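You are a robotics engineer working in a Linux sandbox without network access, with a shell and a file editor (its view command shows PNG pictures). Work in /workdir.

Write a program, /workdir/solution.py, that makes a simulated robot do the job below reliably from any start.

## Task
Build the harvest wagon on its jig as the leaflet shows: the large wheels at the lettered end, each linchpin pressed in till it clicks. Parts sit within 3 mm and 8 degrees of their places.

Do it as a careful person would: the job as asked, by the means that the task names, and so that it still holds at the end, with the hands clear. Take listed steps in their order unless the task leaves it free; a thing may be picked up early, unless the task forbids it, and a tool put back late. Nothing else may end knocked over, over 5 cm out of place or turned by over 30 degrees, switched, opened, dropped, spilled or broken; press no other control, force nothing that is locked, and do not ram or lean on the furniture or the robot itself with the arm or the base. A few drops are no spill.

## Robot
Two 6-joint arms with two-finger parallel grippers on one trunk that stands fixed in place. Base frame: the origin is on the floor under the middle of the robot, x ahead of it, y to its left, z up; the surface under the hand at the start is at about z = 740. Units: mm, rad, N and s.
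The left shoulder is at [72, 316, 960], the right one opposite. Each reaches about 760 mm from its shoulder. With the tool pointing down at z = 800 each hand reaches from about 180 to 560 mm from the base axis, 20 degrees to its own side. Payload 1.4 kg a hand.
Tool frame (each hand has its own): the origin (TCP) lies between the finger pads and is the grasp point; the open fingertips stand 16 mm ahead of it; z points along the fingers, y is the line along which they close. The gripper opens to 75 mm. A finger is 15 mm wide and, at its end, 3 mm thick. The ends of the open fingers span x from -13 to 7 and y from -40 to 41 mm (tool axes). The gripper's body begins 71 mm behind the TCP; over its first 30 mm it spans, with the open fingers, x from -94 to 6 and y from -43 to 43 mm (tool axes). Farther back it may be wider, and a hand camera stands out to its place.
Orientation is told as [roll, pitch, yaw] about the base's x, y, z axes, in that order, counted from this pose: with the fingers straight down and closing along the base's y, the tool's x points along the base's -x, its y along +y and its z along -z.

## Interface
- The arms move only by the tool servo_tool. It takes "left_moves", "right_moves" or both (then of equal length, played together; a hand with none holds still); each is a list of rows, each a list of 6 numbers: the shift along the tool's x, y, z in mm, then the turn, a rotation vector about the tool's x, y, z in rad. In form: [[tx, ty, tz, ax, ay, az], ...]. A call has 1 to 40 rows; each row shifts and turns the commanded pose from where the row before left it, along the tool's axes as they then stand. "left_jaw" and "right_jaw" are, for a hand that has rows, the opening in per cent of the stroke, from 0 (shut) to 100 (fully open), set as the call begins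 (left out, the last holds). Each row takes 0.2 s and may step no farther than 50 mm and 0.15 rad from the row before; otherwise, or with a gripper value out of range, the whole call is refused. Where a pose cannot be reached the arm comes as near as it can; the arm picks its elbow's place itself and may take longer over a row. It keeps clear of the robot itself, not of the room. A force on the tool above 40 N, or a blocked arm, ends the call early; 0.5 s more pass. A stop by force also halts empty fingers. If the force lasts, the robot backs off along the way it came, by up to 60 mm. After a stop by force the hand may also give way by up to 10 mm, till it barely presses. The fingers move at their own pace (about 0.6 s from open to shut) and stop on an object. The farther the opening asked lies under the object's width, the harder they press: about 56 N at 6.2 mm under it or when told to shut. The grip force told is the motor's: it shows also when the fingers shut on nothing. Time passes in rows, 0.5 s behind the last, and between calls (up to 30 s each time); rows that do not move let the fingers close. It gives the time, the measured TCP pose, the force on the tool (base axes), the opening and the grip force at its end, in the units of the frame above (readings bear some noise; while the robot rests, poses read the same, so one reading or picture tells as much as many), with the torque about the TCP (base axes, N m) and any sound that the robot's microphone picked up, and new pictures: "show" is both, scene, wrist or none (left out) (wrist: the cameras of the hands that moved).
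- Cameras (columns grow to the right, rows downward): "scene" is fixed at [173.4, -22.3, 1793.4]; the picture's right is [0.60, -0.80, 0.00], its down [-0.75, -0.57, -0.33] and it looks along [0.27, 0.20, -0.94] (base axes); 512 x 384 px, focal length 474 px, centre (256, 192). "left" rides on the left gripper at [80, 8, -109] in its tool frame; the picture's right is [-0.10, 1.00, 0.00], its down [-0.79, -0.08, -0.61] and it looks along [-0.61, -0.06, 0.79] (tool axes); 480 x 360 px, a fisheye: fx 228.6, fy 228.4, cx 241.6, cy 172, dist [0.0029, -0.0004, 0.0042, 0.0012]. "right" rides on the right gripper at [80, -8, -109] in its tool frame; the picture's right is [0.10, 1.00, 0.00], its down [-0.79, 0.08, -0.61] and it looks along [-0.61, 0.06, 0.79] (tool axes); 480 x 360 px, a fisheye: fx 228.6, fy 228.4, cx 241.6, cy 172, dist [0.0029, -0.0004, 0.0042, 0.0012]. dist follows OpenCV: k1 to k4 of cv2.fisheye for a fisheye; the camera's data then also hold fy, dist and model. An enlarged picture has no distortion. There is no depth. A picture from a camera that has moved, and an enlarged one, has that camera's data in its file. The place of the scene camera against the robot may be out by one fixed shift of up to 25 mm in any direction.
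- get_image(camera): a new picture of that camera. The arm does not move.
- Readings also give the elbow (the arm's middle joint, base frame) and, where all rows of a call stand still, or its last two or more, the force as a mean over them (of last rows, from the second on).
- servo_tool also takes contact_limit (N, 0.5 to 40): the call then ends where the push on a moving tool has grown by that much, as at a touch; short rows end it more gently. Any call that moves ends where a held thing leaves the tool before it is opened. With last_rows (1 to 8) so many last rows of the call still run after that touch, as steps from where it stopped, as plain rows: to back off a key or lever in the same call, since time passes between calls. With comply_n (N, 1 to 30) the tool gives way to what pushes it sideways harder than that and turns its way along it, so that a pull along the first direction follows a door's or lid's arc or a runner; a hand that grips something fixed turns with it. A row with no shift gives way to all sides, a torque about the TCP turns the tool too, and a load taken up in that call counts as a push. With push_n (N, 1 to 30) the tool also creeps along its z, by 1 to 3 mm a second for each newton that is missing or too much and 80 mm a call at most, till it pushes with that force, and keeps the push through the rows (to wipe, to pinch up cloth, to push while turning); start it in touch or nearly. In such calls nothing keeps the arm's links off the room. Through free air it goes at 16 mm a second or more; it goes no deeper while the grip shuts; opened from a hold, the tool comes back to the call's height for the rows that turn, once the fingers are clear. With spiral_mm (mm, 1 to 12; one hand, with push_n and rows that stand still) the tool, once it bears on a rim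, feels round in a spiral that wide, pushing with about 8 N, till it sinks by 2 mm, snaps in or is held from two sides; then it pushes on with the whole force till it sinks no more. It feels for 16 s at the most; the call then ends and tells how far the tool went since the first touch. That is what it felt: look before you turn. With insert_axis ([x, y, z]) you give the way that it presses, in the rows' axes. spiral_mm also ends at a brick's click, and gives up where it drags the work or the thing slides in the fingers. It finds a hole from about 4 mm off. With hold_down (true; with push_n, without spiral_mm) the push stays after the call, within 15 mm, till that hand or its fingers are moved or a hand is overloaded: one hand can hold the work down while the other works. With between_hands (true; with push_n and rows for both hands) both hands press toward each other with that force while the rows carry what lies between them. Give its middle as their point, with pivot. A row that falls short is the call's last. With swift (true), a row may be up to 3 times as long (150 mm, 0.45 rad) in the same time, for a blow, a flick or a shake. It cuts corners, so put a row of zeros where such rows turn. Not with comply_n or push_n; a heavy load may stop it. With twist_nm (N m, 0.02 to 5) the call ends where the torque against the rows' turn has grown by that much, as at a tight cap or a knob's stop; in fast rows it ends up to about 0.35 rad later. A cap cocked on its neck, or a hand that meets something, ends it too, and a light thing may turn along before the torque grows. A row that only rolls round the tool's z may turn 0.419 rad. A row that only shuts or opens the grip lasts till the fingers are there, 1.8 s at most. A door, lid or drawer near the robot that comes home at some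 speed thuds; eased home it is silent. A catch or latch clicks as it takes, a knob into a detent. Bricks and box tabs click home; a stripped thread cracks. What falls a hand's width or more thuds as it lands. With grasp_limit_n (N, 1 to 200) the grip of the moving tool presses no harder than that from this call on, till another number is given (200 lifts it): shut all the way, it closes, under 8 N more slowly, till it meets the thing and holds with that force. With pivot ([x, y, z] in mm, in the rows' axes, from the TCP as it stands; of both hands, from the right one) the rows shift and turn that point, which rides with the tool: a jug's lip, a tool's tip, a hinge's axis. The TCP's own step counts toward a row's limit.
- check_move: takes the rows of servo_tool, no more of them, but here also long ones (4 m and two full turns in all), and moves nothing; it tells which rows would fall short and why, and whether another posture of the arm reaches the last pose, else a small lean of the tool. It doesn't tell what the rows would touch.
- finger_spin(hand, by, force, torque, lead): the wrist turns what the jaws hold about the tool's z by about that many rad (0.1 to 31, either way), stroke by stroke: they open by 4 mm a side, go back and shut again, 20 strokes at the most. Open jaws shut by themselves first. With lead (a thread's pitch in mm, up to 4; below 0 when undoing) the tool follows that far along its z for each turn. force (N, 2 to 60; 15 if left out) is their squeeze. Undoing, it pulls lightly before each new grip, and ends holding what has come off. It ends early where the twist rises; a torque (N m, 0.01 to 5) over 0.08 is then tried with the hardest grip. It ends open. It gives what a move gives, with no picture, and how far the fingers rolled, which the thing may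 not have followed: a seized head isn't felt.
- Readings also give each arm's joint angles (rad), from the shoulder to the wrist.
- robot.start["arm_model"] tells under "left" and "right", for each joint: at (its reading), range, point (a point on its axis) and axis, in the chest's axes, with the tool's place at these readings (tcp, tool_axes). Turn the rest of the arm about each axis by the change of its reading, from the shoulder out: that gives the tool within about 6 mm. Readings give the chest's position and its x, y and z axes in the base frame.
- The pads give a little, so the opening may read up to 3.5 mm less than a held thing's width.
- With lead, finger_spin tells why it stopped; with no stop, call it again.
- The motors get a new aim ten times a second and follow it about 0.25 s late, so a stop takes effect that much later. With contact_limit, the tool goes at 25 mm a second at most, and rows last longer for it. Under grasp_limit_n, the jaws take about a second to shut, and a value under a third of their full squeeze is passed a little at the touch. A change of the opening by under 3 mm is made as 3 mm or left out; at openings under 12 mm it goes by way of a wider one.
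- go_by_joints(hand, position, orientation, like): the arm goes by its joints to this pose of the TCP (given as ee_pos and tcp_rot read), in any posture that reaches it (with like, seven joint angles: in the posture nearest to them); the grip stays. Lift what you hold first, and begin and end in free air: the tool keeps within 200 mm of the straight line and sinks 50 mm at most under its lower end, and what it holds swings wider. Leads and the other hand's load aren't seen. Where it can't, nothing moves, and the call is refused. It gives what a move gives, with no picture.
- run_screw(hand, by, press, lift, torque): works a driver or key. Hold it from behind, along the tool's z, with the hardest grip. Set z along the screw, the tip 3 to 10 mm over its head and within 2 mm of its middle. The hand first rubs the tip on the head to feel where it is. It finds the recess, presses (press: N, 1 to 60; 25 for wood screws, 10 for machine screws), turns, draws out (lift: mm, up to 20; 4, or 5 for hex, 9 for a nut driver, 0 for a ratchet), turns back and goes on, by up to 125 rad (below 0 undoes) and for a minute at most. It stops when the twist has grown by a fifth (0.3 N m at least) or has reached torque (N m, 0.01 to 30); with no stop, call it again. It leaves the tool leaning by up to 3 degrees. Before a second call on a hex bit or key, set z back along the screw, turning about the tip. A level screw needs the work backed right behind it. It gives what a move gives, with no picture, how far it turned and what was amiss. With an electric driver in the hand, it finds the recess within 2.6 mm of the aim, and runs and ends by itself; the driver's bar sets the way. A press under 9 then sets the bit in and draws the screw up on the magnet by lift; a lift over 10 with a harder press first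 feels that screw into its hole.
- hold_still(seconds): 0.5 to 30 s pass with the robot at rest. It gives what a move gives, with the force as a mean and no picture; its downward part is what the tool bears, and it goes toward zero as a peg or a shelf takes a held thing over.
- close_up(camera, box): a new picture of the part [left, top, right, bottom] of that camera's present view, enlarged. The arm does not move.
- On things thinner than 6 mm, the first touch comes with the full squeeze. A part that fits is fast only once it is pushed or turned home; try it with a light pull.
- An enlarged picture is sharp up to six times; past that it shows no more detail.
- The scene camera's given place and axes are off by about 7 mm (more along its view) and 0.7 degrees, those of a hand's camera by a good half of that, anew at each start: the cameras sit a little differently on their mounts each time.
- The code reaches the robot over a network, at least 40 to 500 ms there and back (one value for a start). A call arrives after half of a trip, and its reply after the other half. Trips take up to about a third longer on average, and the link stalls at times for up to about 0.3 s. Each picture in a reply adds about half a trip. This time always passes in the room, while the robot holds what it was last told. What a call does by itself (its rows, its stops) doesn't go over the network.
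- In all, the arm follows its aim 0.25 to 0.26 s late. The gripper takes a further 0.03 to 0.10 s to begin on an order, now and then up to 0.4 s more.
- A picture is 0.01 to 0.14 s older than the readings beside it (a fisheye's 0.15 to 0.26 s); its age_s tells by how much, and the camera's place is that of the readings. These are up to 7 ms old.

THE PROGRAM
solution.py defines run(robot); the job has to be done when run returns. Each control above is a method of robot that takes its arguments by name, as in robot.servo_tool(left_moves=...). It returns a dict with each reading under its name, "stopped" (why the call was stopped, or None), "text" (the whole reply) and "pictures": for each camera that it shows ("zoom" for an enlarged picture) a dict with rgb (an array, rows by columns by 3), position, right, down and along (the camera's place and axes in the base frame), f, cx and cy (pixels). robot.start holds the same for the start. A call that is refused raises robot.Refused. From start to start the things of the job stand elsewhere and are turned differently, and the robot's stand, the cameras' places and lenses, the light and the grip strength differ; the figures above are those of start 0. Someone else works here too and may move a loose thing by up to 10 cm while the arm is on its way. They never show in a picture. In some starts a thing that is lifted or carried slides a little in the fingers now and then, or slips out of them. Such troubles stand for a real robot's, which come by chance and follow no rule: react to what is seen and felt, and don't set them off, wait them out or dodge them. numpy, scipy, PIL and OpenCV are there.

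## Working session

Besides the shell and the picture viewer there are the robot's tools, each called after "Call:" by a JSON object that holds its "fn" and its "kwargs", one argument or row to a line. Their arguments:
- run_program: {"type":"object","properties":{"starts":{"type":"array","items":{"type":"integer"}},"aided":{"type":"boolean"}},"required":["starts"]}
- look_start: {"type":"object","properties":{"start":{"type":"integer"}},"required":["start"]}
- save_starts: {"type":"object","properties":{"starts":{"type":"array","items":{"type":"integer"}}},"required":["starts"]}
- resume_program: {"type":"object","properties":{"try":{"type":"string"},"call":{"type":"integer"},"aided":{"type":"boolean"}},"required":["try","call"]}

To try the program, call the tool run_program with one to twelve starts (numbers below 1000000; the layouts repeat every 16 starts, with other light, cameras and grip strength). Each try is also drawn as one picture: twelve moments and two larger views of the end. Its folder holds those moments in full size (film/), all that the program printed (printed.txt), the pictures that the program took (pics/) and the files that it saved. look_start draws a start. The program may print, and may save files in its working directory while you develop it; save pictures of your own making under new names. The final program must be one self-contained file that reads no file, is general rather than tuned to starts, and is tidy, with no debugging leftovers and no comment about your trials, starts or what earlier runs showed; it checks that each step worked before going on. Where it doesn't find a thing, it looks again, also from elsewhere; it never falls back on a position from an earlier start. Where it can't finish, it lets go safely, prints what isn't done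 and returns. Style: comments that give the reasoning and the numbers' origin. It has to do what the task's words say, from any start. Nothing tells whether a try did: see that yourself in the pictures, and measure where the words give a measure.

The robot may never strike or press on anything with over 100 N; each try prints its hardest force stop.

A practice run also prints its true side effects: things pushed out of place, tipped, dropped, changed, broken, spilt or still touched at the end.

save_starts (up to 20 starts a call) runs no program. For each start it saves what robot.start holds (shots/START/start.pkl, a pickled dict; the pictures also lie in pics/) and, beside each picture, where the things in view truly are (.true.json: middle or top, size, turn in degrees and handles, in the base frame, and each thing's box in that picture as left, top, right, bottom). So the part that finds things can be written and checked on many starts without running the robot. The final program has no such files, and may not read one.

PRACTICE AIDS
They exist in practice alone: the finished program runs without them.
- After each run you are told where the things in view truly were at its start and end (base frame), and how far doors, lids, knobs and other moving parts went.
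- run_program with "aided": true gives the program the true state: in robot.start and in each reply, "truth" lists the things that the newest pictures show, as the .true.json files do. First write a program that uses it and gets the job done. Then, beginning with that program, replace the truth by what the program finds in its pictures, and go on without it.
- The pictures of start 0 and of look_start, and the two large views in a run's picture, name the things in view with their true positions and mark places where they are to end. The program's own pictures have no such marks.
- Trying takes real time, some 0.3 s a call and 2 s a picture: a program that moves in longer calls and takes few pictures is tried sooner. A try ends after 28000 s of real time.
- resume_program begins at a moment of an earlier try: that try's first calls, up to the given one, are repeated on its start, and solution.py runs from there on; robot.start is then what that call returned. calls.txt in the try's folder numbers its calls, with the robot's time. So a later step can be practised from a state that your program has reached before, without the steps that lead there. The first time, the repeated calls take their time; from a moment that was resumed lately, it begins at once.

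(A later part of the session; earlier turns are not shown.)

```bash
cd /workdir; cat src/job.py
```

```text
# ----------------------------------------------------------------------------------------------------- the job

COUNTER = KEEL + 3   # so far beyond the wagon's middle the other hand holds it down while a pin is pressed
BEARING = 5.0        # N with which it bears there at the least
LEVERAGE = (PIN_HOLE - KEEL) / (COUNTER + KEEL)   # its share of the force, by the levers about the keel's near edge


def places(wagon):
    """The leaflet's steps, in order. Depth is seen to 3 mm from above, and better from aside or by two cameras."""
    steps, sides = [], (('left', 1), ('right', -1))
    for kind, end in ((LARGE, 'rear'), (SMALL, 'front')):
        x, z = AXLES[kind.name]
        wheels = [Place(wagon, f'{end} {side} wheel', kind, shift((x, s * WHEEL_HOME, z)) @ ON_AXLE, -s * Y,
                        AXLE_END + HUB - WHEEL_HOME, 1.5) for side, s in sides]
        steps += wheels + [Place(wagon, f'{end} {side} linchpin', PIN, shift((x, s * PIN_HOLE, z + AXLE_RADIUS)), -Z, 13, 0.7,
                                 wheel, [(k * x, -s * COUNTER, BED_TOP) for k in (-1, -0.75, -0.15, 0.15)])
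                           for (side, s), wheel in zip(sides, wheels)]
    steps.append(Place(wagon, 'pumpkin', PUMPKIN, shift(BED_TOP * Z), -Z, 14.5, 3))
    return steps + [Place(wagon, f'{side} stake side', SIDE, shift((0, s * SOCKETS[1], BED_TOP - 13.4)), -Z, 13.4, 3)
                    for side, s in sides]


# What a camera misjudges is distance, so a part that misses its hole is tried again this much farther off (mm).
TRIALS = (0, 0, 1.2, -1.2, 0, 2.4, -2.4, 0.6, -0.6, 1.8, -1.8, 3.2, -3.2)
ATTEMPTS = 8   # for each step


class Job(Cell):

    def __init__(self, robot):
        super().__init__(robot)
        self.steps = []

    # ---- getting about

    def travel(self, hand, T, opening=None):
        hand.untrim()
        hand.haven, hand.watching = None, False
        if hand.adrift:
            hand.renew_command()
        if opening is not None and opening < hand.opening - 3:
            hand.jaws(opening)
        route = functools.partial(Space(hand).route, hand.joints_for(T), max(hand.opening, opening or 0))
        way = route(MARGIN) or route(TIGHT)
        if not way:
            hand.failed.append(T)
            raise Trouble(f'the {hand.side} arm finds no free way')
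        hand.follow(way, opening)
        hand.haven = T

    def park(self, hand, T=None):
        """Takes a hand out of the other's way, unless it holds the wagon down for it."""
        if hand.bearing is None:
            T = parking(hand) if T is None else T
            if length(hand.tool[:3, 3] - T[:3, 3]) > 30:
                self.travel(hand, T)
            hand.haven = None

    def stand_clear(self, scene):
        """Takes both hands out of the scene camera's view, as far as may be."""
        for hand in sorted(self.hands, key=lambda hand: bool(hand.held)):
            self.park(hand, None if hand.held else lookout(hand, scene.lens.camera))

    # ---- getting ready

    def look_round(self):
        scene = Eye(self.robot, 'scene', None)
        self.find_wagon(scene.lens)
        if self.wagon is None:
            self.uncover_wagon(scene)
        self.find_leaflet(scene.lens)
        self.stand_clear(scene)
        picture = scene.wide()
        self.find_wagon(picture)
        pictures = [picture, scene.zoom(apply(self.wagon, 50 * Z), 330)]
        # The scene camera may be out by 32 mm and 0.7 degrees.
        if not self.sight_wagon(pictures, (20, 20, 20, 0.012, 0.012, 0.012), 25):
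            raise Trouble('the wagon is not seen well enough')
        self.scene = Eye(self.robot, 'scene', picture.camera)
        self.find_leaflet(picture)
        self.survey(self.scene, picture)
        say('scene missed', [k.name for k in self.missing()])  #D

    def uncover_wagon(self, scene):
        """An arm may hide the wagon. Both draw up and back to their shoulders, and all three cameras look."""
        for inward in (0, 25, -25):
            for hand in self.hands:
                T, y = hand.tool, 1.1 * SHOULDER[hand.side][1]
                hand.glide(shift(max(980 - T[2, 3], 0) * Z) @ T, shift((250, y, 1010)) @ turn(Z, -np.sign(y) * inward) @ pose(DOWN),
                           step=30)
            for eye in [scene] + [hand.eye() for hand in self.hands]:
                self.find_wagon(eye.wide())
                if self.wagon is not None:
                    return
        raise Trouble('the wagon was not found')

    def measure(self, hand):
        """Looks at the wagon from postures as unlike as may be, since the joints' readings are some degrees off."""
        centre, visited, tips = apply(self.wagon, 50 * Z), [], []
        self.park(self.other(hand))
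        for _ in range(10):
            choice = np.array(list(itertools.islice(viewpoints(hand, centre, (340, 410, 480), 29), 150)))
            weights = (2, 2, 2, 1, 1, 0.5)
            novelty = cdist(hand.joints_for(choice) * weights, np.reshape(visited, (-1, 6)) * weights).min(1, initial=9)
            self.travel(hand, choice[novelty.argmax()], 75)
            hand.shake(size=0.6)
            visited.append(hand.q)
            wide = hand.eye().wide()
            fit = self.sight_wagon([wide], (20, 20, 20, 0.05, 0.05, 0.05), 25 if len(tips) > 1 else 60)
            if fit:
                hand.correct(inv(fit.motion))
                fit = self.sight_wagon([wide, hand.eye().zoom(centre, 280)], (10, 10, 10, 0.03, 0.03, 0.03), 0)
                hand.untrim()
            if fit:
                self.sightings.append((hand, hand.q, wide.camera, fit.covariance))
                tips.append(hand.view_fingertips())
                done = len(tips) >= 4 and hand.place_camera(tips)
                self.calibrate()
                self.survey(Eye(self.robot, hand.side, wide.camera), wide)
                if done:
                    return
        raise Trouble(f'the {hand.side} arm could not be calibrated')

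    def search(self, kinds):
        """Seeks missing things of these kinds with the scene camera, then with a hand's from spot after spot."""
        self.stand_clear(self.scene)
        self.survey(self.scene, self.scene.wide())
        for x, y in itertools.product((-150, 0, 150), (140, -140, 280, -320)):
            if not set(kinds) & set(self.missing()):
                return
            spot = apply(self.wagon, (x, y, 0))
            hand = self.hands[int(spot[1] < 0)]
            self.park(self.other(hand))
            for T in itertools.islice(viewpoints(hand, spot, (260, 320), 29), 1):
                say('search', x, y, [k.name for k in self.missing()])  #D
                self.travel(hand, T, 75)
                self.survey(hand.eye(), hand.eye().wide())

    # ---- looking closely

    def doubt(self, thing):
        self.forget(thing)
        self.doubted.append(thing.centre)

    def look_at(self, hand, thing, search):
        """Refits a thing that the hand is about to take, and tells how far it was off. The hand's error is in that."""
        picture = hand.eye().zoom(thing.centre, 2 * (thing.kind.shape.radius + search) + 10)
        fit = Fit([picture], [thing.body], self.scenery(thing), thing.centre, (6, 6, 3, 0.03, 0.03, 0.1), search=search,
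                  rounds=(8, 5, 3, 1.5))
        if fit.agreement < 0.45:
            self.doubt(thing)
            raise Trouble(f'the {thing.kind.name} is not where it was')
        thing.pose = fit.motion @ thing.pose

    def check_grip(self, hand, pictures):
        """Fits the held thing. The pads fix it along their closing line; it can slide and turn between them."""
        thing = hand.held
        fit = Fit(pictures, [thing.body], self.scenery(thing), apply(thing.pose, hand.point),
                  (2, 0.4, 2, 0.02, 0.1, 0.02), hand.tool[:3, :3], search=4, rounds=(8, 5, 3, 1.5))
        if fit.count < 12 or fit.agreement < 0.45:
            return
        hand.grip = inv(hand.tool) @ fit.motion @ thing.pose
        hand.carry()
        say('   grip', apply(hand.grip, hand.point), np.degrees(rotvec((hand.grip @ hand.nominal)[:3, :3])))  #D

    def inspect(self, hand):
        self.check_grip(hand, [hand.eye().zoom(hand.held.centre, 2 * hand.held.kind.shape.radius + 20)])

    def look_in(self, hand, spot, search):
        """One view of both the wagon and the held part, so that the camera's own errors cancel.

        A single view tells distance to some millimetres only; if the other hand is watching, it adds what is missing.
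        """
        eye, thing, witness = hand.eye(), hand.held, self.other(hand)
        pictures = [eye.wide()]
        if thing:
            pictures.append(eye.zoom((spot + thing.centre) / 2, 2 * thing.kind.shape.radius + 40))
        fit = Fit(pictures, [(WAGON, self.wagon)], self.scenery(WAGON), spot, (4, 4, 4, 0.02, 0.02, 0.02), search=search,
                  rounds=(8, 5, 3, 1.5))
        if fit.agreement < 0.5:
            raise Trouble('the wagon is not seen well enough')
        hand.correct(inv(fit.motion))
        if thing:
            pictures[1].camera = hand.tool @ hand.mount
            if witness.watching and witness.eye().sees(thing.centre):
                self.look_in(witness, spot, search)
                pictures.append(witness.eye().zoom(thing.centre, 2 * thing.kind.shape.radius + 30))
            self.check_grip(hand, pictures[1:])

    def watch(self, hand, thing):
        """Brings the free hand to where it sees the thing at 40 degrees or more from the other's line of sight."""
        sight = unit(thing.centre - self.other(hand).eye().lens.camera[:3, 3])
        points, bodies = apply(thing.pose, thing.kind.balls[::5, :3]), self.scenery(thing, hand)
        for T in viewpoints(hand, thing.centre, (230, 320), 29):
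            camera = T @ hand.mount
            if unit(thing.centre - camera[:3, 3]) @ sight < 0.77 and in_sight(camera, points, bodies, -1) > 0.6:
                say('watch', camera[:3, 3] - thing.centre)  #D
                self.travel(hand, T, 75)
                hand.shake(size=0.6)
                self.look_in(hand, thing.centre, 8)
                hand.watching = True
                return

    def check_wheel(self, hand, place):
        """A wheel may slide on its axle. From 3 mm out, the cone under the pin's head no longer pushes it back."""
        wheel = place.thing
        fit = Fit([hand.eye().zoom(wheel.centre, 100)], [wheel.body], self.scenery(wheel), wheel.centre,
                  (0.5, 5, 0.5, 0.02, 0.02, 0.02), self.wagon[:3, :3], search=8, rounds=(8, 5, 3, 1.5))
        short = (place.pose - fit.motion @ wheel.pose)[:3, 3] @ place.way
        say('   wheel short', round(short, 2))  #D
        if fit.agreement > 0.5 and fit.count > 30 and short > 2.8:
            wheel.pose, place.done = fit.motion @ wheel.pose, False
            raise Trouble(f'the {place.name} has slid out')

    # ---- taking and passing on

    def close_on(self, hand, thing, grasp, tool):
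        hand.settle(thing.pose @ tool, 1.3, 0.6)
        say('   at', twist_of(inv(thing.pose @ tool) @ hand.tool, PINCH * Z))  #D
        hand.jaws(0)
        say('   opening', hand.opening, grasp.width)  #D
        if not hand.feels(grasp):
            raise Trouble(f'the fingers missed the {thing.kind.name}')
        hand.hold(thing, grasp, tool)

    def take(self, thing, hand, grasp, tool, opening):
        say('pick', thing.kind.name, thing.centre, hand.side, 'lean', np.degrees(np.arccos(-(thing.pose @ tool)[2, 2])).round(), grasp.point, grasp.width)  #D
        self.park(self.other(hand))
        self.travel(hand, backed(thing.pose @ tool), opening)
        hand.shake()
        self.look_at(hand, thing, 10)
        hand.settle(thing.pose @ tool @ shift(-15 * Z))
        self.look_at(hand, thing, 3)
        if thing.kind is PIN:
            # Too high, the fingers squeeze a pin out. Too low, they only brush the table, if they come straight down.
            thing.pose = shift(-1 * Z) @ thing.pose
            hand.settle(shift(6 * Z) @ thing.pose @ tool, 1.3, 0.6)
        self.close_on(hand, thing, grasp, tool)
        hand.haven = lifted(hand.tool)

    def let_go(self, hand):
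        hand.jaws(hand.grasp.release)
        hand.held, hand.haven = None, backed(hand.tool)
        hand.glide(hand.haven)

    def drag(self, holder, good):
        """Draws a holder by the least that makes `good()` true: the block by itself, a rack by its stake side.

        Till the stake sides are due it may go farther than it may stay, since it can be put back.
        """
        load = [thing for thing in self.things if thing.rides_on(holder)]
        handle = next((thing for thing in load if thing.kind in (BLOCK, SIDE)), None)
        if handle is None or holder.setbacks > 5:
            return False
        others, poses, start = self.bodies(*load) + self.leaflet, [thing.pose for thing in load], holder.pose
        least = min(gap(carried(start, holder.kind.balls), others) - 1, 2)
        leeway = 0.8 if self.undone()[0].kind is SIDE else 2.2

        def move(M):
            for thing, T in zip(load, poses):
                thing.pose = M @ T

        draws = [motion(np.r_[mm * turn(Z, way)[:3, 0], 0, 0, spin], holder.centre)
                 for mm, spin, way in itertools.product((20, 40, 80), (0, 0.35, -0.35), range(0, 360, 45))]
        for M in [holder.found @ inv(start)] * bool(holder.astray() > 0.3) + draws:
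            move(M)
            # The table's front edge is 235 mm before the wagon's middle.
            fine = (holder.astray() < leeway and holder.centre[0] > self.wagon[0, 3] - 205
                    and all(gap(carried(T, holder.kind.balls), others) > least for T in between(start, holder.pose, 20, 0.2))
                    and good())
            move(np.eye(4))
            pick = fine and Plan(self, handle, Place(np.eye(4), '', handle.kind, M @ handle.pose, -Z, 0, 0)).picking(0, handle.pose)
            if pick and room(pick[1].joints_for(M @ handle.pose @ pick[3])) > 0.02:
                say('drag', holder.kind.name, twist_of(M, holder.centre))  #D
                hand = pick[1]
                holder.setbacks += 1
                self.take(handle, *pick[1:])
                try:
                    hand.creep([M @ hand.tool], 2)
                finally:
                    self.let_go(hand)
                    move(M)
                self.review(mounted=False)   # a stake side has some 10 mm of play in its rack
                return True
        return False

    def clear_lane(self, place):
        """A rack may stand so near that a wheel would come down on it before the axle's tip."""
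        mouth = carried(place.short_of(place.pose, place.depth + 6), place.kind.balls)
        for holder in self.holders():
            while gap(mouth, [holder.body]) < 1.5 and self.drag(holder, lambda: gap(mouth, [holder.body]) > 10):
                pass

    def put_back(self):
        for holder in self.holders():
            while holder.astray() > 0.8 and self.drag(holder, lambda: holder.astray() < 0.6):
< truncated lines 299-336 >
...l):
        thing, taker = giver.held, self.other(giver)
        say('hand over', G[:3, 3], 'leans', [np.degrees(np.arccos(-T[2, 2])).round() for T in (G, G @ giver.grip @ tool)], grasp.point, grasp.width)  #D
        self.park(taker)
        self.travel(giver, G)
        giver.shake()
        self.inspect(giver)
        self.travel(taker, backed(thing.pose @ tool), grasp.opening)
        taker.shake()
        for mm, search in ((STAND_OFF, 12), (22, 4), (8, 2)):
            if mm < STAND_OFF:
                taker.settle(thing.pose @ tool @ shift(-mm * Z))
            self.line_up(giver, taker, search)
        self.close_on(taker, thing, grasp, tool)
        giver.held, taker.haven = None, None
        self.let_go(giver)
        self.park(giver)
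        self.inspect(taker)

    def lay_down(self, hand):
        """It may roll or topple there, so it is forgotten and has to be found anew."""
        thing = hand.held
        T = Plan(self, thing, next(place for place in self.undone() if place.kind is thing.kind)).resting(hand)
        self.park(self.other(hand))
        say('lay down', apply(T @ hand.grip, hand.held.kind.shape.centre))  #D
        self.travel(hand, lifted(T))
        hand.creep([shift(-2 * Z) @ T], 3)
        self.forget(thing)
        self.let_go(hand)

    def empty_hands(self):
        for hand in self.hands:
            if hand.held:
                self.lay_down(hand)

    # ---- putting in place

    def steady(self, hand, T):
        """Sets the shut fingertips on the wagon and leaves them bearing on it. This hand comes first and goes last."""
        spot = apply(T, TIP)
        say('steady', hand.side, apply(inv(self.wagon), spot), 'lean', np.degrees(np.arccos(-T[2, 2])).round())  #D
        self.park(self.other(hand))
        self.travel(hand, lifted(T), 0)
        hand.shake()
        self.look_in(hand, spot, 8)
        hand.settle(shift(9 * Z) @ T, 2.0)
        hand.creep([shift(-2 * Z) @ T], 1.5)
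        hand.bearing = q = hand.joints_for(T)
        hand.play(list(np.linspace(hand.aim, q + hand.lead + hand.push(q, -BEARING * Z), 5)[1:]))
        hand.watching = True
        say('   bear', apply(inv(self.wagon) @ hand.tool, TIP), 'force', hand.force)  #D

    def press(self, place, hand, home, force):
        """One stroke of the part toward `home`, and of the other hand on the wagon if it bears there."""
        holder = self.other(hand)
        ways = {hand: hand.stroke(hand.joints_for(home @ inv(hand.grip)), force * place.way)}
        if holder.bearing is not None:
            ways[holder] = holder.stroke(holder.bearing, -max(LEVERAGE * force, BEARING) * Z, -BEARING * Z)
        with contextlib.suppress(Trouble):   # a stop only ends the stroke early; the next look tells how far it got
            self.play(ways)
        say('   stroke', force, hand.force, self.other(hand).force)  #D
        if not hand.feels(hand.grasp):
            raise Trouble(f'the {place.kind.name} has slipped')

    def insert(self, plan, hand, T):
        place, thing, other = plan.place, plan.thing, self.other(hand)
        home, clicks = T @ hand.grip, self.clicks
        spot = apply(place.short_of(home, place.depth), thing.kind.nose(home, place.way))
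        say('insert', place.name, hand.side, 'lean', np.degrees(np.arccos(-T[2, 2])).round(), 'q', hand.joints_for(T))  #D

        def tool(short):
            return place.short_of(home, short) @ inv(hand.grip)

        if place.counter:
            self.steady(other, plan.at_place[hand][0])
        self.park(other)
        self.travel(hand, place.lane(T)[-1])
        hand.shake()
        self.look_in(hand, spot, 8)
        if place.wheel:
            self.check_wheel(hand, place.wheel)
        drift = np.zeros(3)   # the way in which the part has strayed in the misses so far
        for n, trial in enumerate(TRIALS):
            hand.haven = tool(place.depth + 6)
            hand.settle(hand.haven)
            if n == 1 and not other.watching:
                self.watch(other, thing)
            self.look_in(hand, spot, 2)
            place.miss(thing, home)  #D
            aim = trial * unit(place.across(spot - hand.eye().lens.camera[:3, 3]))
            hand.creep([shift(aim - drift) @ tool(place.depth + mm) for mm in (3, -9)], 0.6)
            place.miss(thing, home)  #D
            self.look_in(hand, spot, 3)
            off, short = place.miss(thing, home)
            drift += (off - aim) / 4
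            if short < place.depth - 0.8 and length(off) < 2.5 + abs(trial) / 2:
                hand.correct(shift(-off))   # the hole now tells where the part is
                self.press(place, hand, home, 4)
                self.look_in(hand, spot, 3)
                off, short = place.miss(thing, home)
                if self.clicks > clicks or (short < place.depth - 3.5 and length(off) < 4):
                    return self.press_home(place, hand, home, clicks)
            say('   NOT IN')  #D
            hand.glide(place.short_of(hand.tool, place.depth + 7 - short), step=4)
        raise Trouble(f'the {place.name} does not go in')

    def press_home(self, place, hand, home, clicks):
        """Ever firmer strokes: on a pin till it clicks, on another part till it is seen to be home.

        From here on the part is let go whatever happens, since pulling it out would lift the wagon off its jig.
        """
        thing = place.thing = hand.held
        thing.mounted, short = True, place.miss(thing, home)[1]
        for force in (18, 24, FIRMEST, FIRMEST) if place.counter else (8, 8):
            if not (self.clicks > clicks if place.counter else short < 1):
                self.press(place, hand, home, force)
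                self.look_in(hand, place.pose[:3, 3], 3)
                short = place.miss(thing, home)[1]
        # A pin that is down after the firmest strokes is home, even if its click went unheard.
        place.done = self.clicks > clicks or short < place.slack
        self.park(self.other(hand))
        self.let_go(hand)
        self.look_at(hand, thing, 3)
        thing.pose = place.short_of(home, 0 if place.done else short)
        if place.counter:
            self.park(hand)
            self.other(hand).relax()
            self.other(hand).glide(lifted(self.other(hand).tool))
        if not place.done:
            raise Trouble(f'the {place.name} is not home')

    def press_again(self, place):
        """Takes hold of a part that is set in but not home."""
        self.empty_hands()
        thing, plan = place.thing, Plan(self, place.thing, place)
        options = [(*plan.placing(hand, grasp.tool, grasp.opening, 2.5), hand, grasp)
                   for hand in self.hands for grasp in place.kind.grasps]
        _, T, hand, grasp = min(options, key=lambda option: option[0] + option[3].cost)
        if T is None:
            raise Trouble(f'the {place.name} cannot be reached')
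        if place.counter:
            self.steady(self.other(hand), plan.at_place[hand][0])
        self.take(thing, hand, grasp, inv(thing.pose) @ shift((thing.pose - place.pose)[:3, 3]) @ T, grasp.opening)
        self.look_in(hand, place.pose[:3, 3], 3)
        if place.wheel:
            self.check_wheel(hand, place.wheel)
        self.press_home(place, hand, T @ hand.grip, self.clicks)

    def best_pick(self, plans, numbers=range(PASSES + 1)):
        """The plan and the pick that need the fewest handovers; among those, the nearest part and the easiest way."""
        for passes in numbers:
            options = [(plan, pick) for plan in plans if (pick := plan.picking(passes, plan.thing.pose))]
            if options:
                return min(options, key=lambda o: o[1][0] + length(o[0].thing.centre - o[0].place.pose[:3, 3]) / 100)

    def choose(self, place):
        """Failing a way home, a part is taken anyhow, to be laid down where it can be taken better."""
        plans = [Plan(self, thing, place) for thing in self.all_of(place.kind) if not thing.mounted]
        best = self.best_pick(plans)
        if not best and plans and self.make_way(plans[0].thing, place):
            return self.choose(place)
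        best = best or self.best_pick([plan for plan in plans if plan.feasible], [None])
        if best:
            return best
        if any(self.make_room(plan.thing) for plan in plans):
            return self.choose(place)
        for plan in plans:
            self.doubt(plan.thing)
        raise Trouble(f'no {place.kind.name} can be found and reached')

    def fit_part(self, place):
        """Brings one part to its place, taking up the work wherever an earlier attempt left it."""
        for hand in self.hands:
            hand.untrim()
        if place.wheel:
            self.fit_part(place.wheel)
        if place.thing in self.things:
            return place.done or self.press_again(place)
        hand = next((hand for hand in self.hands if hand.held), None)
        if hand:
            plan = Plan(self, hand.held, place)
            hand.held.setbacks += 1
            if hand.held.setbacks > 2:   # it may not lie in the fingers as it seems to
                self.lay_down(hand)
                raise Trouble(f'the {place.kind.name} has to be taken anew')
        else:
            if self.missing():
                self.search([place.kind])
            if place.kind is SIDE:
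                self.put_back()
            self.clear_lane(place)
            plan, (_, hand, *grip) = self.choose(place)
            self.take(plan.thing, hand, *grip)
            hand.glide(hand.haven)
        self.inspect(hand)
        for passes in range(PASSES, -1, -1):
            hand = next(hand for hand in self.hands if hand.held)
            hand.untrim()
            T = plan.placing(hand, inv(hand.grip), hand.grasp.release, 1)[1]
            if T is not None:
                return self.insert(plan, hand, T)
            meeting = next(filter(None, (plan.meeting(hand, hand.grasp, hand.grip, n + 1) for n in range(passes))), None)
            if not meeting:
                break
            self.hand_over(hand, *meeting)
        self.lay_down(hand)
        raise Trouble(f'the {place.kind.name} has to be taken anew')

    # ---- the whole job

    def draw_back(self, hand):
        """Goes straight back to the hand's haven. What is caught fast is let go, and has to be found anew."""
        haven, hand.haven = hand.haven, None
        hand.failed.append(haven)
        hand.relax()
        if hand.held:
            with contextlib.suppress(Trouble):
                hand.glide(haven, step=5)
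            if length(hand.tool[:3, 3] - haven[:3, 3]) > 12:
                self.forget(hand.held)
                hand.relax()
                self.let_go(hand)
        else:
            hand.jaws(max(hand.opening + 5, 12.5))
            hand.glide(haven, step=5)

    def recover(self):
        """After trouble: finds out what the hands still hold, takes them back and looks what has changed."""
        for hand in sorted(self.hands, key=lambda hand: hand.bearing is not None):
            if hand.bearing is not None:
                with contextlib.suppress(Trouble):
                    self.park(self.other(hand))
            if hand.held and hand.held.mounted:
                hand.held, hand.haven = None, backed(hand.tool)
            elif hand.held and not hand.feels(hand.grasp):
                self.forget(hand.held)
                hand.held = None
            if hand.haven is not None:
                self.draw_back(hand)
        for hand in self.hands:
            if self.missing():
                self.survey(hand.eye(), hand.eye().wide())
        self.review(mounted=False)

    def persist(self, name, step, *arguments):
        for attempt in range(ATTEMPTS):
            try:
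                if attempt and self.scene:
                    self.recover()
                return step(*arguments)
            except Trouble as trouble:
                print(f'{name}: {trouble}')
                say('TROUBLE', name, trouble)  #D
                snap(self, 'trouble')  #D
        raise Trouble(f'gave up on the {name}')

    def review(self, mounted=True):
        """Looks the mounted or the loose things over from above, and forgets what is in plain view and yet not there.

        A loose thing that has been pushed a little is followed, with all that stands in it.
        """
        self.stand_clear(self.scene)
        overview = self.scene.zoom(apply(self.wagon, 50 * Z), 280)
        self.sight_wagon([overview], (3, 3, 3, 0.002, 0.002, 0.005), 3)
        for thing in sorted(self.things, key=lambda thing: thing.kind not in HOLDERS):
            if thing.mounted != mounted or thing not in self.things or any(thing is hand.held for hand in self.hands):
                continue
            search = 25 if thing.kind in HOLDERS else 4
            picture = overview if mounted else self.scene.zoom(thing.centre, 2 * (thing.kind.shape.radius + search) + 30)
            fit = Fit([picture], [thing.body], self.scenery(thing), thing.centre, (search, search, 1, 0.01, 0.01, 0.1),
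                      search=search, rounds=(8, 5, 3, 1.5))
            say('review', thing.kind.name, round(fit.agreement, 2), round(fit.score, 2), fit.count, fit.expected, twist_of(fit.motion, thing.centre))  #D
            if fit.expected > 20 and fit.agreement < (0.25 if mounted else 0.4):
                self.forget(thing)
            elif fit.count > 20 and fit.agreement > 0.6 and not mounted:
                for rider in [known for known in self.things if known.rides_on(thing)]:
                    rider.pose = fit.motion @ rider.pose

    def build(self):
        self.persist('first look', self.look_round)
        self.steps = places(self.wagon)
        for hand in self.hands:
            self.persist('calibration', self.measure, hand)
        self.persist('search', self.search, NEEDED)
        snap(self, 'prep')  #D
        for _ in range(2):   # the second round makes good what the review found amiss
            for place in self.undone():
                say('=====', place.name)  #D
                self.persist(place.name, self.fit_part, place)
                snap(self, self.steps.index(place))  #D
            self.persist('review', self.review)

    def undone(self):
        return [place for place in self.steps if not (place.done and place.thing in self.things)]

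    def stand_down(self):
        """Lays down what is still held and takes the hands clear."""
        self.recover()
        self.empty_hands()
        self.stand_clear(self.scene)


def run(robot):
    job = Job(robot)
    try:
        job.build()
    except Trouble as trouble:
        print(trouble)
        if job.scene:
            with contextlib.suppress(Trouble):
                job.persist('way back', job.stand_down)
    undone = [place.name for place in job.undone()] if job.steps else ['everything']
    print('Not done: ' + ', '.join(undone) if undone else 'The wagon is built.')
```

```bash
cd /workdir; sed -n 295,340p src/job.py; cat lay.py; cat src/plan.py
```

```text
    def put_back(self):
        for holder in self.holders():
            while holder.astray() > 0.8 and self.drag(holder, lambda: holder.astray() < 0.6):
                pass

    def make_way(self, thing, place):
        """Where no way leads home a rack may be to blame: it may hold the part too far off, or be in a hand's way."""
        def way():
            return self.best_pick([Plan(self, thing, place)])

        things = self.things
        for rack in self.all_of(RACK):
            self.forget(rack)
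            to_blame, self.things = thing.rides_on(rack) or way(), things
            if to_blame and self.drag(rack, way):
                return True
        return False

    def make_room(self, thing):
        """A part that lies against a holder leaves no room for a finger."""
        return any(thing.gap_to(holder) < 12 and not thing.rides_on(holder) and self.drag(holder, lambda: thing.gap_to(holder) > 17)
                   for holder in self.holders())

    def line_up(self, giver, taker, search):
        """The taker looks at the thing and the giver at the taker's fingertips: each view gives the other's depth."""
        thing, spread = giver.held, np.diag([3.0, 3, 3, 0.01, 0.01, 0.01]) ** 2
        picture = taker.eye().zoom(thing.centre, 2 * (thing.kind.shape.radius + search) + 10)
        fit = Fit([picture], [thing.body], self.scenery(thing), thing.centre, spread, search=search, rounds=(8, 5, 3, 1.5))
        if fit.agreement > 0.45:
            taker.correct(inv(fit.motion))
            spread = fit.covariance + spread / 100
        elif search > 10:
            raise Trouble(f'the {taker.side} hand does not see the {thing.kind.name}')
        if search < 10 and thing.kind is PIN:
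            bodies = taker.bodies(fingers=TIPS)
            fit = Fit([giver.eye().zoom(apply(taker.tool, PINCH * Z), 60)], bodies[:2], self.scenery(taker) + bodies[2:],
                      thing.centre, spread, search=search, rounds=(8, 5, 3, 1.5))
            if fit.agreement > 0.6 and fit.count > 15:
                taker.correct(fit.motion)

    def hand_over(self, giver, G, grasp, tool):
        thing, taker = giver.held, self.other(giver)
        say('hand over', G[:3, 3], 'leans', [np.degrees(np.arccos(-T[2, 2])).round() for T in (G, G @ giver.grip @ tool)], grasp.point, grasp.width)  #D
        self.park(taker)
        self.travel(giver, G)
from dev import *
if not os.path.exists('/workdir/v/preps.pkl'):
    pickle.dump({s%16:[d for t,d in runlog(23 if s in (17,18,19,23,29,30,31) else 24,s)['snaps'] if t=='prep'][0] for s in range(16,32)},open('/workdir/v/preps.pkl','wb'))
PREPS=pickle.load(open('/workdir/v/preps.pkl','rb'))
def layout(n):
    c=restore({'snaps':[('prep',PREPS[n%16])]},-1,n)
    for h in c.hands: setq(h,parking(h)); h.opening=75
    return c
def setq(h,T): h.q=h.joints_for(T); h.carry()
def bname(c,b):
    for t in c.things:
        if t.kind.shape is b[0] and np.allclose(t.pose,b[1]): return t.kind.name
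    if b[0] is WAGON: return 'wagon'
    if b[0] is TRUNK: return 'cabinet'
    if c.leaflet and b[0] is c.leaflet[0][0]: return 'leaflet'
    return 'room' if len(b[0])==4 and b[0].radius>900 else 'arm'
def why(c,space,poses,opening):
    way=poses[:1]
    for T in poses[1:]: way+=between(way[-1],T,14,.2)
    h=space.hand; nf=2*len(FINGER_BALLS[1])
    for n,T in enumerate(way):
        q=h.joints_for(T)
        if room(q)<=.02: return f'joint{np.argmin(np.minimum(q-LOWEST,HIGHEST-q))+1}@{min(n,1)}'
        B=h.balls(q,opening)
        for b in space.bodies+space.other:
            for nm,part in (('finger',B[:nf]),('palm',B[nf:-11]),('link',B[-11:])):
                if gap(part,[b])<=2:
                    k=[i for i,s in enumerate(b[0]) if gap(part,[(Shape([s]),b[1])])<=2]
                    return f'{nm}-{bname(c,b)}{k[:1]}@{min(n,1)}'
    return None
_layout=layout
def layout(n):
    """the perceived layout with its known faults mended"""
    c=_layout(n); n%=16; w=c.wagon[:3,3]
    if n in (2,4,6,11,13):
        rack=max(c.all_of(RACK),key=lambda t:t.centre[1]); big=max(c.all_of(LARGE),key=lambda t:t.centre[1]); sm=max(c.all_of(SMALL),key=lambda t:t.centre[1])
        sm.pose=min((rack.pose@turn(Z,y)@rack_places(m)[SMALL] for y in (0,180) for m in (1,-1) if length((rack.pose@turn(Z,y)@rack_places(m)[LARGE])[:3,3]-big.centre)<15),key=lambda T:0)
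    for k,bad,(x,y,yaw) in ((8,(388,263),(410-530,290-270,90)),(9,(596,-137),(366-480,261-70,-129))):
        if n==k: min(c.all_of(PIN),key=lambda t:length(apply(inv(c.base),t.centre)[:2]-bad)).pose=c.wagon@shift((x,y,5.5))@turn(Z,yaw)@turn(Y,90)@shift(-1*Z)
    if n<8:
        c.things=[t for t in c.things if t.kind not in (PIN,BLOCK)]+[Thing({'linchpin':PIN,'pin block':BLOCK}[k],c.wagon@P) for k,P in pickle.load(open('/workdir/v/pins.pkl','rb'))[n]]
    def take(th,h,g,tool,op): setq(h,th.pose@tool); h.hold(th,g,tool); print('  slide',end=' ')
    def creep(h): return lambda poses,step: setq(h,poses[-1])
    def let_go(h): h.held=None; setq(h,parking(h))
    c.take,c.let_go,c.look_at,c.review=take,let_go,lambda *a:None,lambda **a:None; c.steps=places(c.wagon)
    for h in c.hands: h.creep=creep(h)
    if n==11: c.leaflet=[(Shape([Solid([(w[0]+x+.35*z,w[1]+y,740+z) for x in (250,470) for y in (-240,260) for z in (0,300)])]),np.eye(4))]
    return c
def lean_of(T): return round(np.degrees(np.arccos(np.clip(-T[2,2],-1,1))))
def rehearse(c,only=None):
    out=[]
    for k,pl in enumerate(c.steps):
        free=[t for t in c.all_of(pl.kind) if not t.mounted]; th=min(free,key=lambda t:length(t.centre-pl.pose[:3,3]))
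        s=''.join(w[0] for w in pl.name.split())+':'; t0=time.time()
        try:
          for rep in range(2 if only is None or k in only else 0):
            if pl.kind is SIDE: c.put_back()
            c.clear_lane(pl)
            P,(_,h,g,tool,op)=c.choose(pl); th=P.thing; T=th.pose@tool; setq(h,T); h.opening=g.width; h.hold(th,g,tool); s+=f'{h.side[0].upper()}{lean_of(T)}w{g.width:.0f}'+'n'*(op<g.opening)
            for left in range(PASSES,-1,-1):
                T=P.placing(h,inv(h.grip),h.grasp.release,1)[1]
                if T is not None: break
                m=next(filter(None,(P.meeting(h,h.grasp,h.grip,n) for n in range(1,left+1))),None)
                if not m: break
                G,g,tool=m; setq(h,G); o=c.other(h); setq(o,th.pose@tool); o.opening=g.width; o.hold(th,g,tool); h.held=None; s+=f'>({lean_of(G)},{lean_of(o.tool)})'; setq(h,parking(h)); h=o
            if T is not None:
                s+=f'={lean_of(T)}'+(f'{h.side[0]}h{lean_of(P.at_place[h][0])}' if pl.counter else h.side[0]); break
            setq(h,P.resting(h)); h.held=None; s+=f' DOWN{(th.centre-c.wagon[:3,3]).round()} '; setq(h,parking(h))
        except Trouble as e: s+='FAIL '+str(e)[:30]
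        for h in c.hands: h.held=None; setq(h,parking(h))
        th.pose=pl.pose; th.mounted=True; pl.thing=th; pl.done=True; t=time.time()-t0
        if only is None or k in only: out.append(s+(f'[{t:.0f}s]' if t>15 else ''))
    return ' '.join(out)


# ---------------------------------------------------------------------------------------------------- planning

MARGIN = 18.0     # kept on long ways, where the arm trails and is known to a few millimetres only
TIGHT = 11.0      # kept where there is no way with that margin
STAND_OFF = 45.0  # a hand comes in and backs out by this much along its fingers
LIFT = 40.0
PASSES = 2        # the most handovers for one part
FIRMEST = 31.0    # N: push fits take up to 25 and the joints' friction some more; the robot stops at 40
GAZE = unit((-0.29, 0, 0.96))   # from the camera, in the tool's axes: near the picture's middle, clear of the fingers


def strain(hand, T, reserve=0.06):
    """How awkward each of a stack of tool poses is for the arm; infinite where a joint has less than `reserve` left."""
    spare, lowest = room(hand.joints_for(T)), (T[..., 2, :3] @ PALM_CORNERS.T).min(-1) + T[..., 2, 3]
    cost = 0.1 / np.maximum(spare, 0.06) + 1.5 * (1 + T[..., 2, 2])
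    for P in hand.failed:   # a pose within 80 mm and 18 degrees of one that did not work is the second choice
        cost += (np.linalg.norm(T[..., :3, 3] - P[:3, 3], axis=-1) < 80) & ((T[..., :3, :3] * P[:3, :3]).sum((-1, -2)) > 2.9)
    return np.where((spare > reserve) & (lowest > TABLE), cost, np.inf)


def strain_pressing(hand, poses, reserve=0.06):
    """The same for pressing down from these poses: the aims have to lead far, and yet stay within their ranges."""
    cost = strain(hand, poses, reserve)
    for i in cheapest(cost, None):
        q = hand.joints_for(poses[i])
        lead = hand.push(q, -FIRMEST * Z)
        cost[i] += 4 * length(lead) if room(q + lead) > reserve - 0.04 else np.inf
    return cost


def in_sight(camera, points, bodies, beyond):
    """The share of the points that the camera sees past the bodies, with so many mm free behind them."""
    rays = points - camera[:3, 3]
    distance = np.linalg.norm(rays, axis=1)
    return np.mean(cast(bodies, camera[:3, 3], rays / distance[:, None], -1e4)[0] > distance + beyond)


def cheapest(cost, most):
    """The indices of the finite costs, in rising order."""
    order = np.argsort(cost, axis=None)[:most]
    return [np.unravel_index(i, cost.shape) for i in order if np.isfinite(cost.flat[i])]


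def thinned(items, most):
    return items[::1 + len(items) // most]


def attitudes(most_lean):
    """Tool orientations all round, the fingers leaning up to that many degrees from straight down."""
    leans = [rot(np.radians((a, b, 0))) for a, b in itertools.product(range(-90, 91, 15), repeat=2)
             if np.hypot(a, b) <= most_lean]
    return np.array([pose(R @ rot(Z * np.radians(yaw)) @ DOWN) for R in leans for yaw in range(0, 360, 20)])


def parking(hand):
    """A tool pose out to the hand's own side, away from the other's work."""
    y = hand.cell.wagon[1, 3]
    return pose(rot(-0.2 * Y) @ DOWN, (280, np.clip(y + 370, 300, 520) if hand.side == 'left' else min(y - 420, -300), 1010))


def backed(T):
    return T @ shift(-STAND_OFF * Z)


def lifted(T):
    return shift(LIFT * Z) @ T


def aside(hand, T):
    return shift(np.sign(SHOULDER[hand.side][1]) * 90 * Y) @ T


class Space:
    """What one hand has to keep clear of. The other arm is taken as it stands, or with the tool pose given."""

    def __init__(self, hand, other_at=None, without=None, berth=0.0):
        cell, other = hand.cell, hand.cell.other(hand)
        self.hand, self.berth = hand, berth
        self.bodies = cell.bodies(hand.held, without) + cell.surroundings()
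        self.other = other.bodies(None if other_at is None else other.joints_for(other_at))

    def clearance(self, q, opening, loaded=False):
        balls = self.hand.balls(q, opening)
        if loaded and self.hand.held:
            balls = np.vstack([balls, carried(self.hand.tool_at(q) @ self.hand.grip, self.hand.held.kind.balls)])
        return min(gap(balls, self.bodies), gap(balls, self.other) - self.berth)

    def allows(self, poses, opening, margin=2.0):
        """Whether the hand can go straight through these poses. The first is the tightest and is tried first."""
        way = poses[:1]
        for T in poses[1:]:
            way += between(way[-1], T, 14, 0.2)
        joints = (self.hand.joints_for(T) for T in way)
        return all(room(q) > 0.02 and self.clearance(q, opening) > margin for q in joints)

    def route(self, goal, opening, margin):
        """Joint readings that lead to `goal` by straight ways in joint space, round all that is in the way; or None.

        Of a net of likely waypoints the shortest way is tried, and its first blocked leg is struck out.
        """
        hand = self.hand
        ends = [hand.q, goal]
        tips = [hand.tool_at(q) for q in ends]
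        tight = [self.clearance(q, opening, True) for q in ends]

        def free(q):
            # An end may lie nearer to something than the margin; from there the way has to draw off.
            at = hand.tool_at(q)[:3, 3]
            need = min([margin] + [c - 2 + length(at - T[:3, 3]) / 8 for c, T in zip(tight, tips)])
            return room(q) > -0.05 and self.clearance(q, opening, True) >= need

        @functools.cache
        def passable(i, j):
            a, b = nodes[i], nodes[j]
            return all(map(free, np.linspace(a, b, int(np.abs(b - a) @ (500, 500, 450, 250, 180, 100) / 25) + 3)))

        nodes = ends
        if passable(0, 1):
            return [goal]
        random = np.random.default_rng(0)
        vias = [hand.joints_for(shift(way) @ T) for T in tips for way in
                (50 * Z, 110 * Z, 170 * Z, -60 * T[:3, 2], 100 * Z - 70 * X, *random.normal((0, 0, 40), 50, (12, 3)))]
        vias += [hand.joints_for(aside(hand, T)) for T in tips]
        vias += [ends[0] + (goal - ends[0]) * random.random() + random.normal((0, -0.3, 0, 0, 0, 0), 0.35)
                 for _ in range(50)]
        nodes = ends + [q for q in vias if room(q) > 0 and free(q)]
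        far = cdist(*2 * [np.array(nodes) * (1, 1, 1, 0.5, 0.5, 0.3)]) + 0.15
        for _ in range(600):
            onward = dijkstra(far, indices=1, return_predecessors=True)[1]
            if onward[0] < 0:
                return None
            way = [0]
            while way[-1] != 1:
                way.append(onward[way[-1]])
            legs = sorted((min(leg), max(leg)) for leg in zip(way, way[1:]))
            blocked = next((leg for leg in legs if not passable(*leg)), None)
            if not blocked:
                return [nodes[i] for i in way[1:]]
            far[blocked] = far[blocked[::-1]] = np.inf


def viewpoints(hand, target, distances, margin):
    """Tool poses from which the hand's camera looks at `target`, the easiest first."""
    space = Space(hand)
    poses = np.concatenate([shift(target) @ attitudes(45) @ shift(-hand.mount[:3, 3] - d * GAZE) for d in distances])
    cost = strain(hand, poses)
    return (poses[i] for i in cheapest(cost, 600) if space.allows([poses[i]], 75, margin))


def lookout(hand, camera):
    """Where the hand waits while the scene camera looks: it parks, unless it would hide less somewhere else."""
    grid = [*itertools.product((-200, -100, 0, 100), (-260, -130, 130, 260), (10,))]
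    points = apply(hand.cell.wagon, grid + [*itertools.product((-90, -30, 30, 90), (-70, -25, 25, 70), (50,))])

    def seen(T):
        return in_sight(camera, points, hand.bodies(hand.joints_for(T)), 0)

    if seen(parking(hand)) > 0.85:
        return parking(hand)
    space = Space(hand)
    poses = [shift(SHOULDER[hand.side] * (1, 1, 0)) @ turn(Z, bearing) @ pose(rot(-0.2 * Y) @ DOWN, (reach, 0, z))
             for z in (1010, 900) for reach in (240, 340) for bearing in range(-75, 76, 15)]
    return max([parking(hand)] + [T for T in poses if space.allows([T], 75, 29)], key=seen)


class Place:
    """Where a part is to end: it goes in along `way`, is `depth` mm in when it is home, and may seem `slack` mm short.

    A pin secures the `wheel` of another place. A push down on it, outside the keel, would tip the wagon off its jig.
    So the other hand bears on one of the spots `counter`, which lie about over the keel's far edge.
    """

    def __init__(self, wagon, name, kind, T, way, depth, slack, wheel=None, counter=()):
        self.name, self.kind, self.pose, self.way = name, kind, wagon @ T, wagon[:3, :3] @ way
        self.depth, self.slack, self.wheel = depth, slack, wheel
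        self.counter = [apply(wagon, spot) for spot in counter]
        self.thing, self.done = None, False   # the part that has been set in, and whether it is known to be home

    def short_of(self, T, mm):
        return shift(-mm * self.way) @ T

    def across(self, v):
        return v - (v @ self.way) * self.way

    def miss(self, thing, home):
        """How far the thing's leading end is off the way in (a vector), and how far short of home it is."""
        nose = thing.kind.nose(home, self.way)
        v = apply(thing.pose, nose) - apply(home, nose)
        say('   miss', self.across(v), 'short', round(-v @ self.way, 2), 'tilt', np.degrees(rotvec((thing.pose @ inv(home))[:3, :3])))  #D
        return self.across(v), -v @ self.way

    def lane(self, T):
        """From the tool's pose at home back to the mouth, to where the hand arrives."""
        mouth = self.short_of(T, self.depth + 5)
        return [T, mouth, shift(25 * Z) @ mouth]

    def ways(self, T):
        """The hand comes by the lane and leaves along its fingers."""
        return self.lane(T), [T, backed(T)]


class Plan:
    """The ways to bring a part to its place: straight from where it lies, or passed from hand to hand.

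    A lying pin has to be turned upright, and one arm may reach a part while only the other reaches its place.
    """

    def __init__(self, cell, thing, place):
        self.cell, self.thing, self.place, self.kind, self.grasps = cell, thing, place, place.kind, place.kind.grasps
        self.tools = self.kind.alike[:, None] @ np.array([grasp.tool for grasp in self.grasps])
        self.spaces = {hand: Space(hand, parking(cell.other(hand)), thing) for hand in cell.hands}
        self.own, self.rehearsed = np.array([grasp.cost for grasp in self.grasps]), {}
        # For each hand that may do the placing: the other's pose meanwhile, what that costs, and the room that it leaves.
        self.at_place = {hand: self.steadying(hand) if place.counter else (None, 0, self.spaces[hand]) for hand in cell.hands}
        # Two hands can hold a pin at once only by its two ends.
        points = np.array([grasp.point for grasp in self.grasps])
        apart = np.where((cdist(points, points) > 15) | (self.kind is not PIN), 0, np.inf)
        # onward[n]: for each hand and grasp, the least cost of all that follows with n handovers to come.
        self.onward = [{hand: self.own + [self.placing(hand, grasp.tool, grasp.release, 2.5)[0] for grasp in self.grasps]
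                        for hand in cell.hands}]
        self.feasible = any(np.isfinite(cost).any() for cost in self.onward[0].values())
        for _ in range(PASSES):
            self.onward.append({hand: self.own + (apart + self.onward[-1][cell.other(hand)]).min(1) for hand in cell.hands})

    # ---- at the place

    def steadying(self, placer):
        """Finds a pose for the other hand with its shut fingertips on the wagon, its camera on the place and its bulk
        away from it."""
        holder, place = self.cell.other(placer), self.place
        tools = place.pose @ self.tools[:, [grasp.width > 10 for grasp in self.grasps]]
        free = (tools[i] for i in thinned(cheapest(strain_pressing(placer, tools), None), 300)
                if all(self.spaces[placer].allows(way, 15, 2.5) for way in place.ways(tools[i])))
        heads = thinned(list(itertools.islice(free, 100)), 13)   # a sample of the placer's better poses
        poses = np.concatenate([shift(spot) @ attitudes(75) @ shift(-TIP) for spot in place.counter])
        apart = [np.linalg.norm((apply(poses, s.centre) - place.pose[:3, 3])[:, :2], axis=1) for s in PALM]
        pin = apply(place.short_of(place.pose, place.depth + 6), self.kind.balls[:, :3])
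        cost = strain_pressing(holder, poses) + np.maximum(170 - np.min(apart, 0), 0) / 70
        # The robot guards its arms against each other by their readings, which may lie 10 mm nearer than they are.
        for berth, i in itertools.product((22, 10), cheapest(cost, 600 if heads else 0)):
            T, camera = poses[i], poses[i] @ holder.mount
            if (unit(pin[0] - camera[:3, 3]) @ camera[:3, 2] > 0.7 and in_sight(camera, pin, gripper(T, 0), 0) > 0.9
                    and self.spaces[holder].allows([shift(12 * Z) @ T, lifted(T)], 0, 5)):
                space = Space(placer, T, self.thing, berth)
                if sum(space.allows([P, backed(P)], 15, 2.5) for P in heads) > len(heads) / 4:
                    return T, cost[i] + (berth < 22), space

    def placing(self, hand, tool, opening, margin):
        """The cost and the tool's pose at home, for a tool that has this pose in the part's frame.

        Planning ahead takes a wider margin (mm; 25 mrad in the joints for each) than the real grip is given later.
        """
        if self.at_place[hand]:
            poses, (holding, extra, space) = self.place.pose @ self.kind.alike @ tool, self.at_place[hand]
            cost = extra + np.maximum((strain if holding is None else strain_pressing)(hand, poses, margin / 40),
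                                      strain(hand, self.place.short_of(poses, self.place.depth), margin / 40))
            for i in cheapest(cost, None):
                if all(space.allows(way, opening, margin) for way in self.place.ways(poses[i])):
                    return cost[i], poses[i]
        return np.inf, None

    # ---- on the table

    def picking(self, passes, at):
        """How to take the thing from the pose `at`, so that so many handovers bring it home (None: take it anyhow).

        Gives the cost, the hand, the grasp, the tool's pose in the thing's frame and the opening; or None.
        """
        hands, poses = self.cell.hands, at @ self.tools
        widths = np.array([grasp.width for grasp in self.grasps])
        digs = apply(poses, TIP)[..., 2] - np.abs(poses[..., 2, 1]) * (widths / 2 + 4) < TABLE
        cost = np.array([strain(hand, poses) + np.where(digs, np.inf, 0)
                         + (self.own if passes is None else self.onward[passes][hand]) for hand in hands])
        for h, i, g in cheapest(cost, 1500):
            T, hand, grasp, space = poses[i, g], hands[h], self.grasps[g], self.spaces[hands[h]]
            opening = next((o for o in (grasp.opening, grasp.width + 4)
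                            if all(space.allows([T, P], o, 1.5) for P in (backed(T), lifted(T)))), None)
            if (opening and in_sight(T @ shift(-15 * Z) @ hand.mount, apply(at, self.near(i, grasp)), space.bodies, -1) > 0.5
                    and (passes is None or self.leads_home(hand, g, passes))):
                return cost[h, i, g], hand, grasp, self.tools[i, g], opening

    def near(self, i, grasp):
        """The points of the thing that a camera has to see for this grasp."""
        points = apply(self.kind.alike[i], self.kind.balls[:, :3])
        return points[np.linalg.norm(self.kind.balls[:, :3] - grasp.point, axis=1) < grasp.width / 2 + 7]

    def resting(self, hand):
        """A tool pose that lays the held thing on a free spot, best one from which a way leads home."""
        space, balls = self.spaces[hand], self.kind.balls
        # The table's front edge is about 235 mm before the wagon's middle.
        spots = [apply(self.cell.wagon, (x, y, 0)) for x in range(-195, 120, 25) for y in range(-330, 300, 25)]
        spots = [spot for spot in spots if gap(np.r_[spot + 30 * Z, self.kind.shape.radius][None], self.cell.bodies(self.thing)) > 12]
        turns = np.concatenate([attitudes(60), [turn(Z, yaw) @ pose(hand.tool[:3, :3]) for yaw in range(0, 360, 20)]])
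        centre = apply(turns @ hand.grip, self.kind.shape.centre)
        height = centre[:, 2] - (balls[:, :3] @ (turns @ hand.grip)[:, 2, :3].T + (turns @ hand.grip)[:, 2, 3]).min(0)
        turns[:, :3, 3] = np.outer(height + 0.5, Z) - centre
        poses = np.array([shift(spot) @ turns for spot in spots])
        cost = strain(hand, poses) + height + np.abs(poses[..., 1, 3]) / 200   # flat, and between the two arms
        free = (poses[i] for i in cheapest(cost, 4000) if space.allows([poses[i], backed(poses[i])], hand.grasp.release, 1.5))
        free = thinned(list(itertools.islice(free, 200)), 10)
        if not free:
            raise Trouble(f'there is no free spot for the {self.kind.name}')
        return next((T for T in free if any(self.picking(n, T @ hand.grip) for n in range(PASSES + 1))), free[0])

    # ---- from hand to hand

    def leads_home(self, hand, g, passes):
        if passes and (hand, g, passes) not in self.rehearsed:
            self.rehearsed[hand, g, passes] = self.meeting(hand, self.grasps[g], inv(self.grasps[g].tool), passes)
        return not passes or self.rehearsed[hand, g, passes] is not None

    def meeting(self, giver, grasp, grip, passes):
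        """The giver's pose, and the taker's grasp and pose in the thing's frame, for the first of so many handovers."""
        taker = self.cell.other(giver)
        spins = np.arange(0, len(self.tools), 2 if self.kind.round else 1)
        useful = np.isfinite(self.onward[passes - 1][taker])
        giving = gripper(np.eye(4), grasp.release)

        def fits(i, g):
            """The fingers pass each other, coming and going, and the taker sees its aim with no black finger behind."""
            T, balls = grip @ self.tools[i, g], gripper_balls(self.grasps[g].opening)
            points = apply(grip, self.near(i, self.grasps[g]))
            return (all(in_sight(T @ shift(-mm * Z) @ taker.mount, points, giving, 300) > 0.45 for mm in (8, STAND_OFF))
                    and all(gap(carried(M, balls), giving) > 3 for mm in (0, 10, 25, STAND_OFF)
                            for M in (T @ shift(-mm * Z), shift(mm * Z) @ T)))

        pairs = [(i, g) for g in np.nonzero(useful)[0] for i in spins if fits(i, g)]
        if not pairs:
            return None
        i, g = np.transpose(pairs)
        relative, x = grip @ self.tools[i, g], self.cell.wagon[0, 3]
        for spot in ((max(x - 130, 370), 0, 880), (max(x - 130, 370), 0, 940), (max(x - 60, 420), 0, 980)):
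            poses = shift(spot) @ attitudes(75) @ shift(-PINCH * Z)
            poses = poses[np.isfinite(strain(giver, poses))]
            cost = strain(giver, poses)[:, None] + strain(taker, poses[:, None] @ relative) + self.onward[passes - 1][taker][g]
            for n, in cheapest(cost.min(0), 60):
                for k, in cheapest(cost[:, n], 12):
                    if self.can_meet(giver, poses[k], grasp.release, grip, poses[k] @ relative[n], self.grasps[g[n]].opening):
                        if self.leads_home(taker, g[n], passes - 1):
                            return poses[k], self.grasps[g[n]], self.tools[i[n], g[n]]
                        break

    def can_meet(self, giver, G, release, grip, T, opening):
        taker = self.cell.other(giver)
        # The robot guards its hands against each other by its readings, so they have to be apart there as well.
        as_read = [forward(hand.side, hand.joints_for(P)) for hand, P in ((giver, G), (taker, T))]
        balls, giving = gripper_balls(opening), gripper(as_read[0], release)
        if any(gap(carried(M, balls), giving) < 3 for mm in (0, 10, 25)
               for M in (as_read[1] @ shift(-mm * Z), shift(mm * as_read[0][:3, 2]) @ as_read[1])):
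            return False
        for hand, P, other, width in ((taker, T, G, opening), (giver, G, T, release)):
            # Neither hand may be caught behind the other: each can back out and then draw off to its own side.
            space = Space(hand, other, self.thing)
            if not (space.allows([backed(P), aside(hand, backed(P))], width, TIGHT + 2) and space.allows([P, backed(P)], width)):
                return False
        space = self.spaces[giver]
        return min(space.clearance(giver.joints_for(G), release), gap(carried(G @ grip, self.kind.balls), space.bodies)) > MARGIN
```

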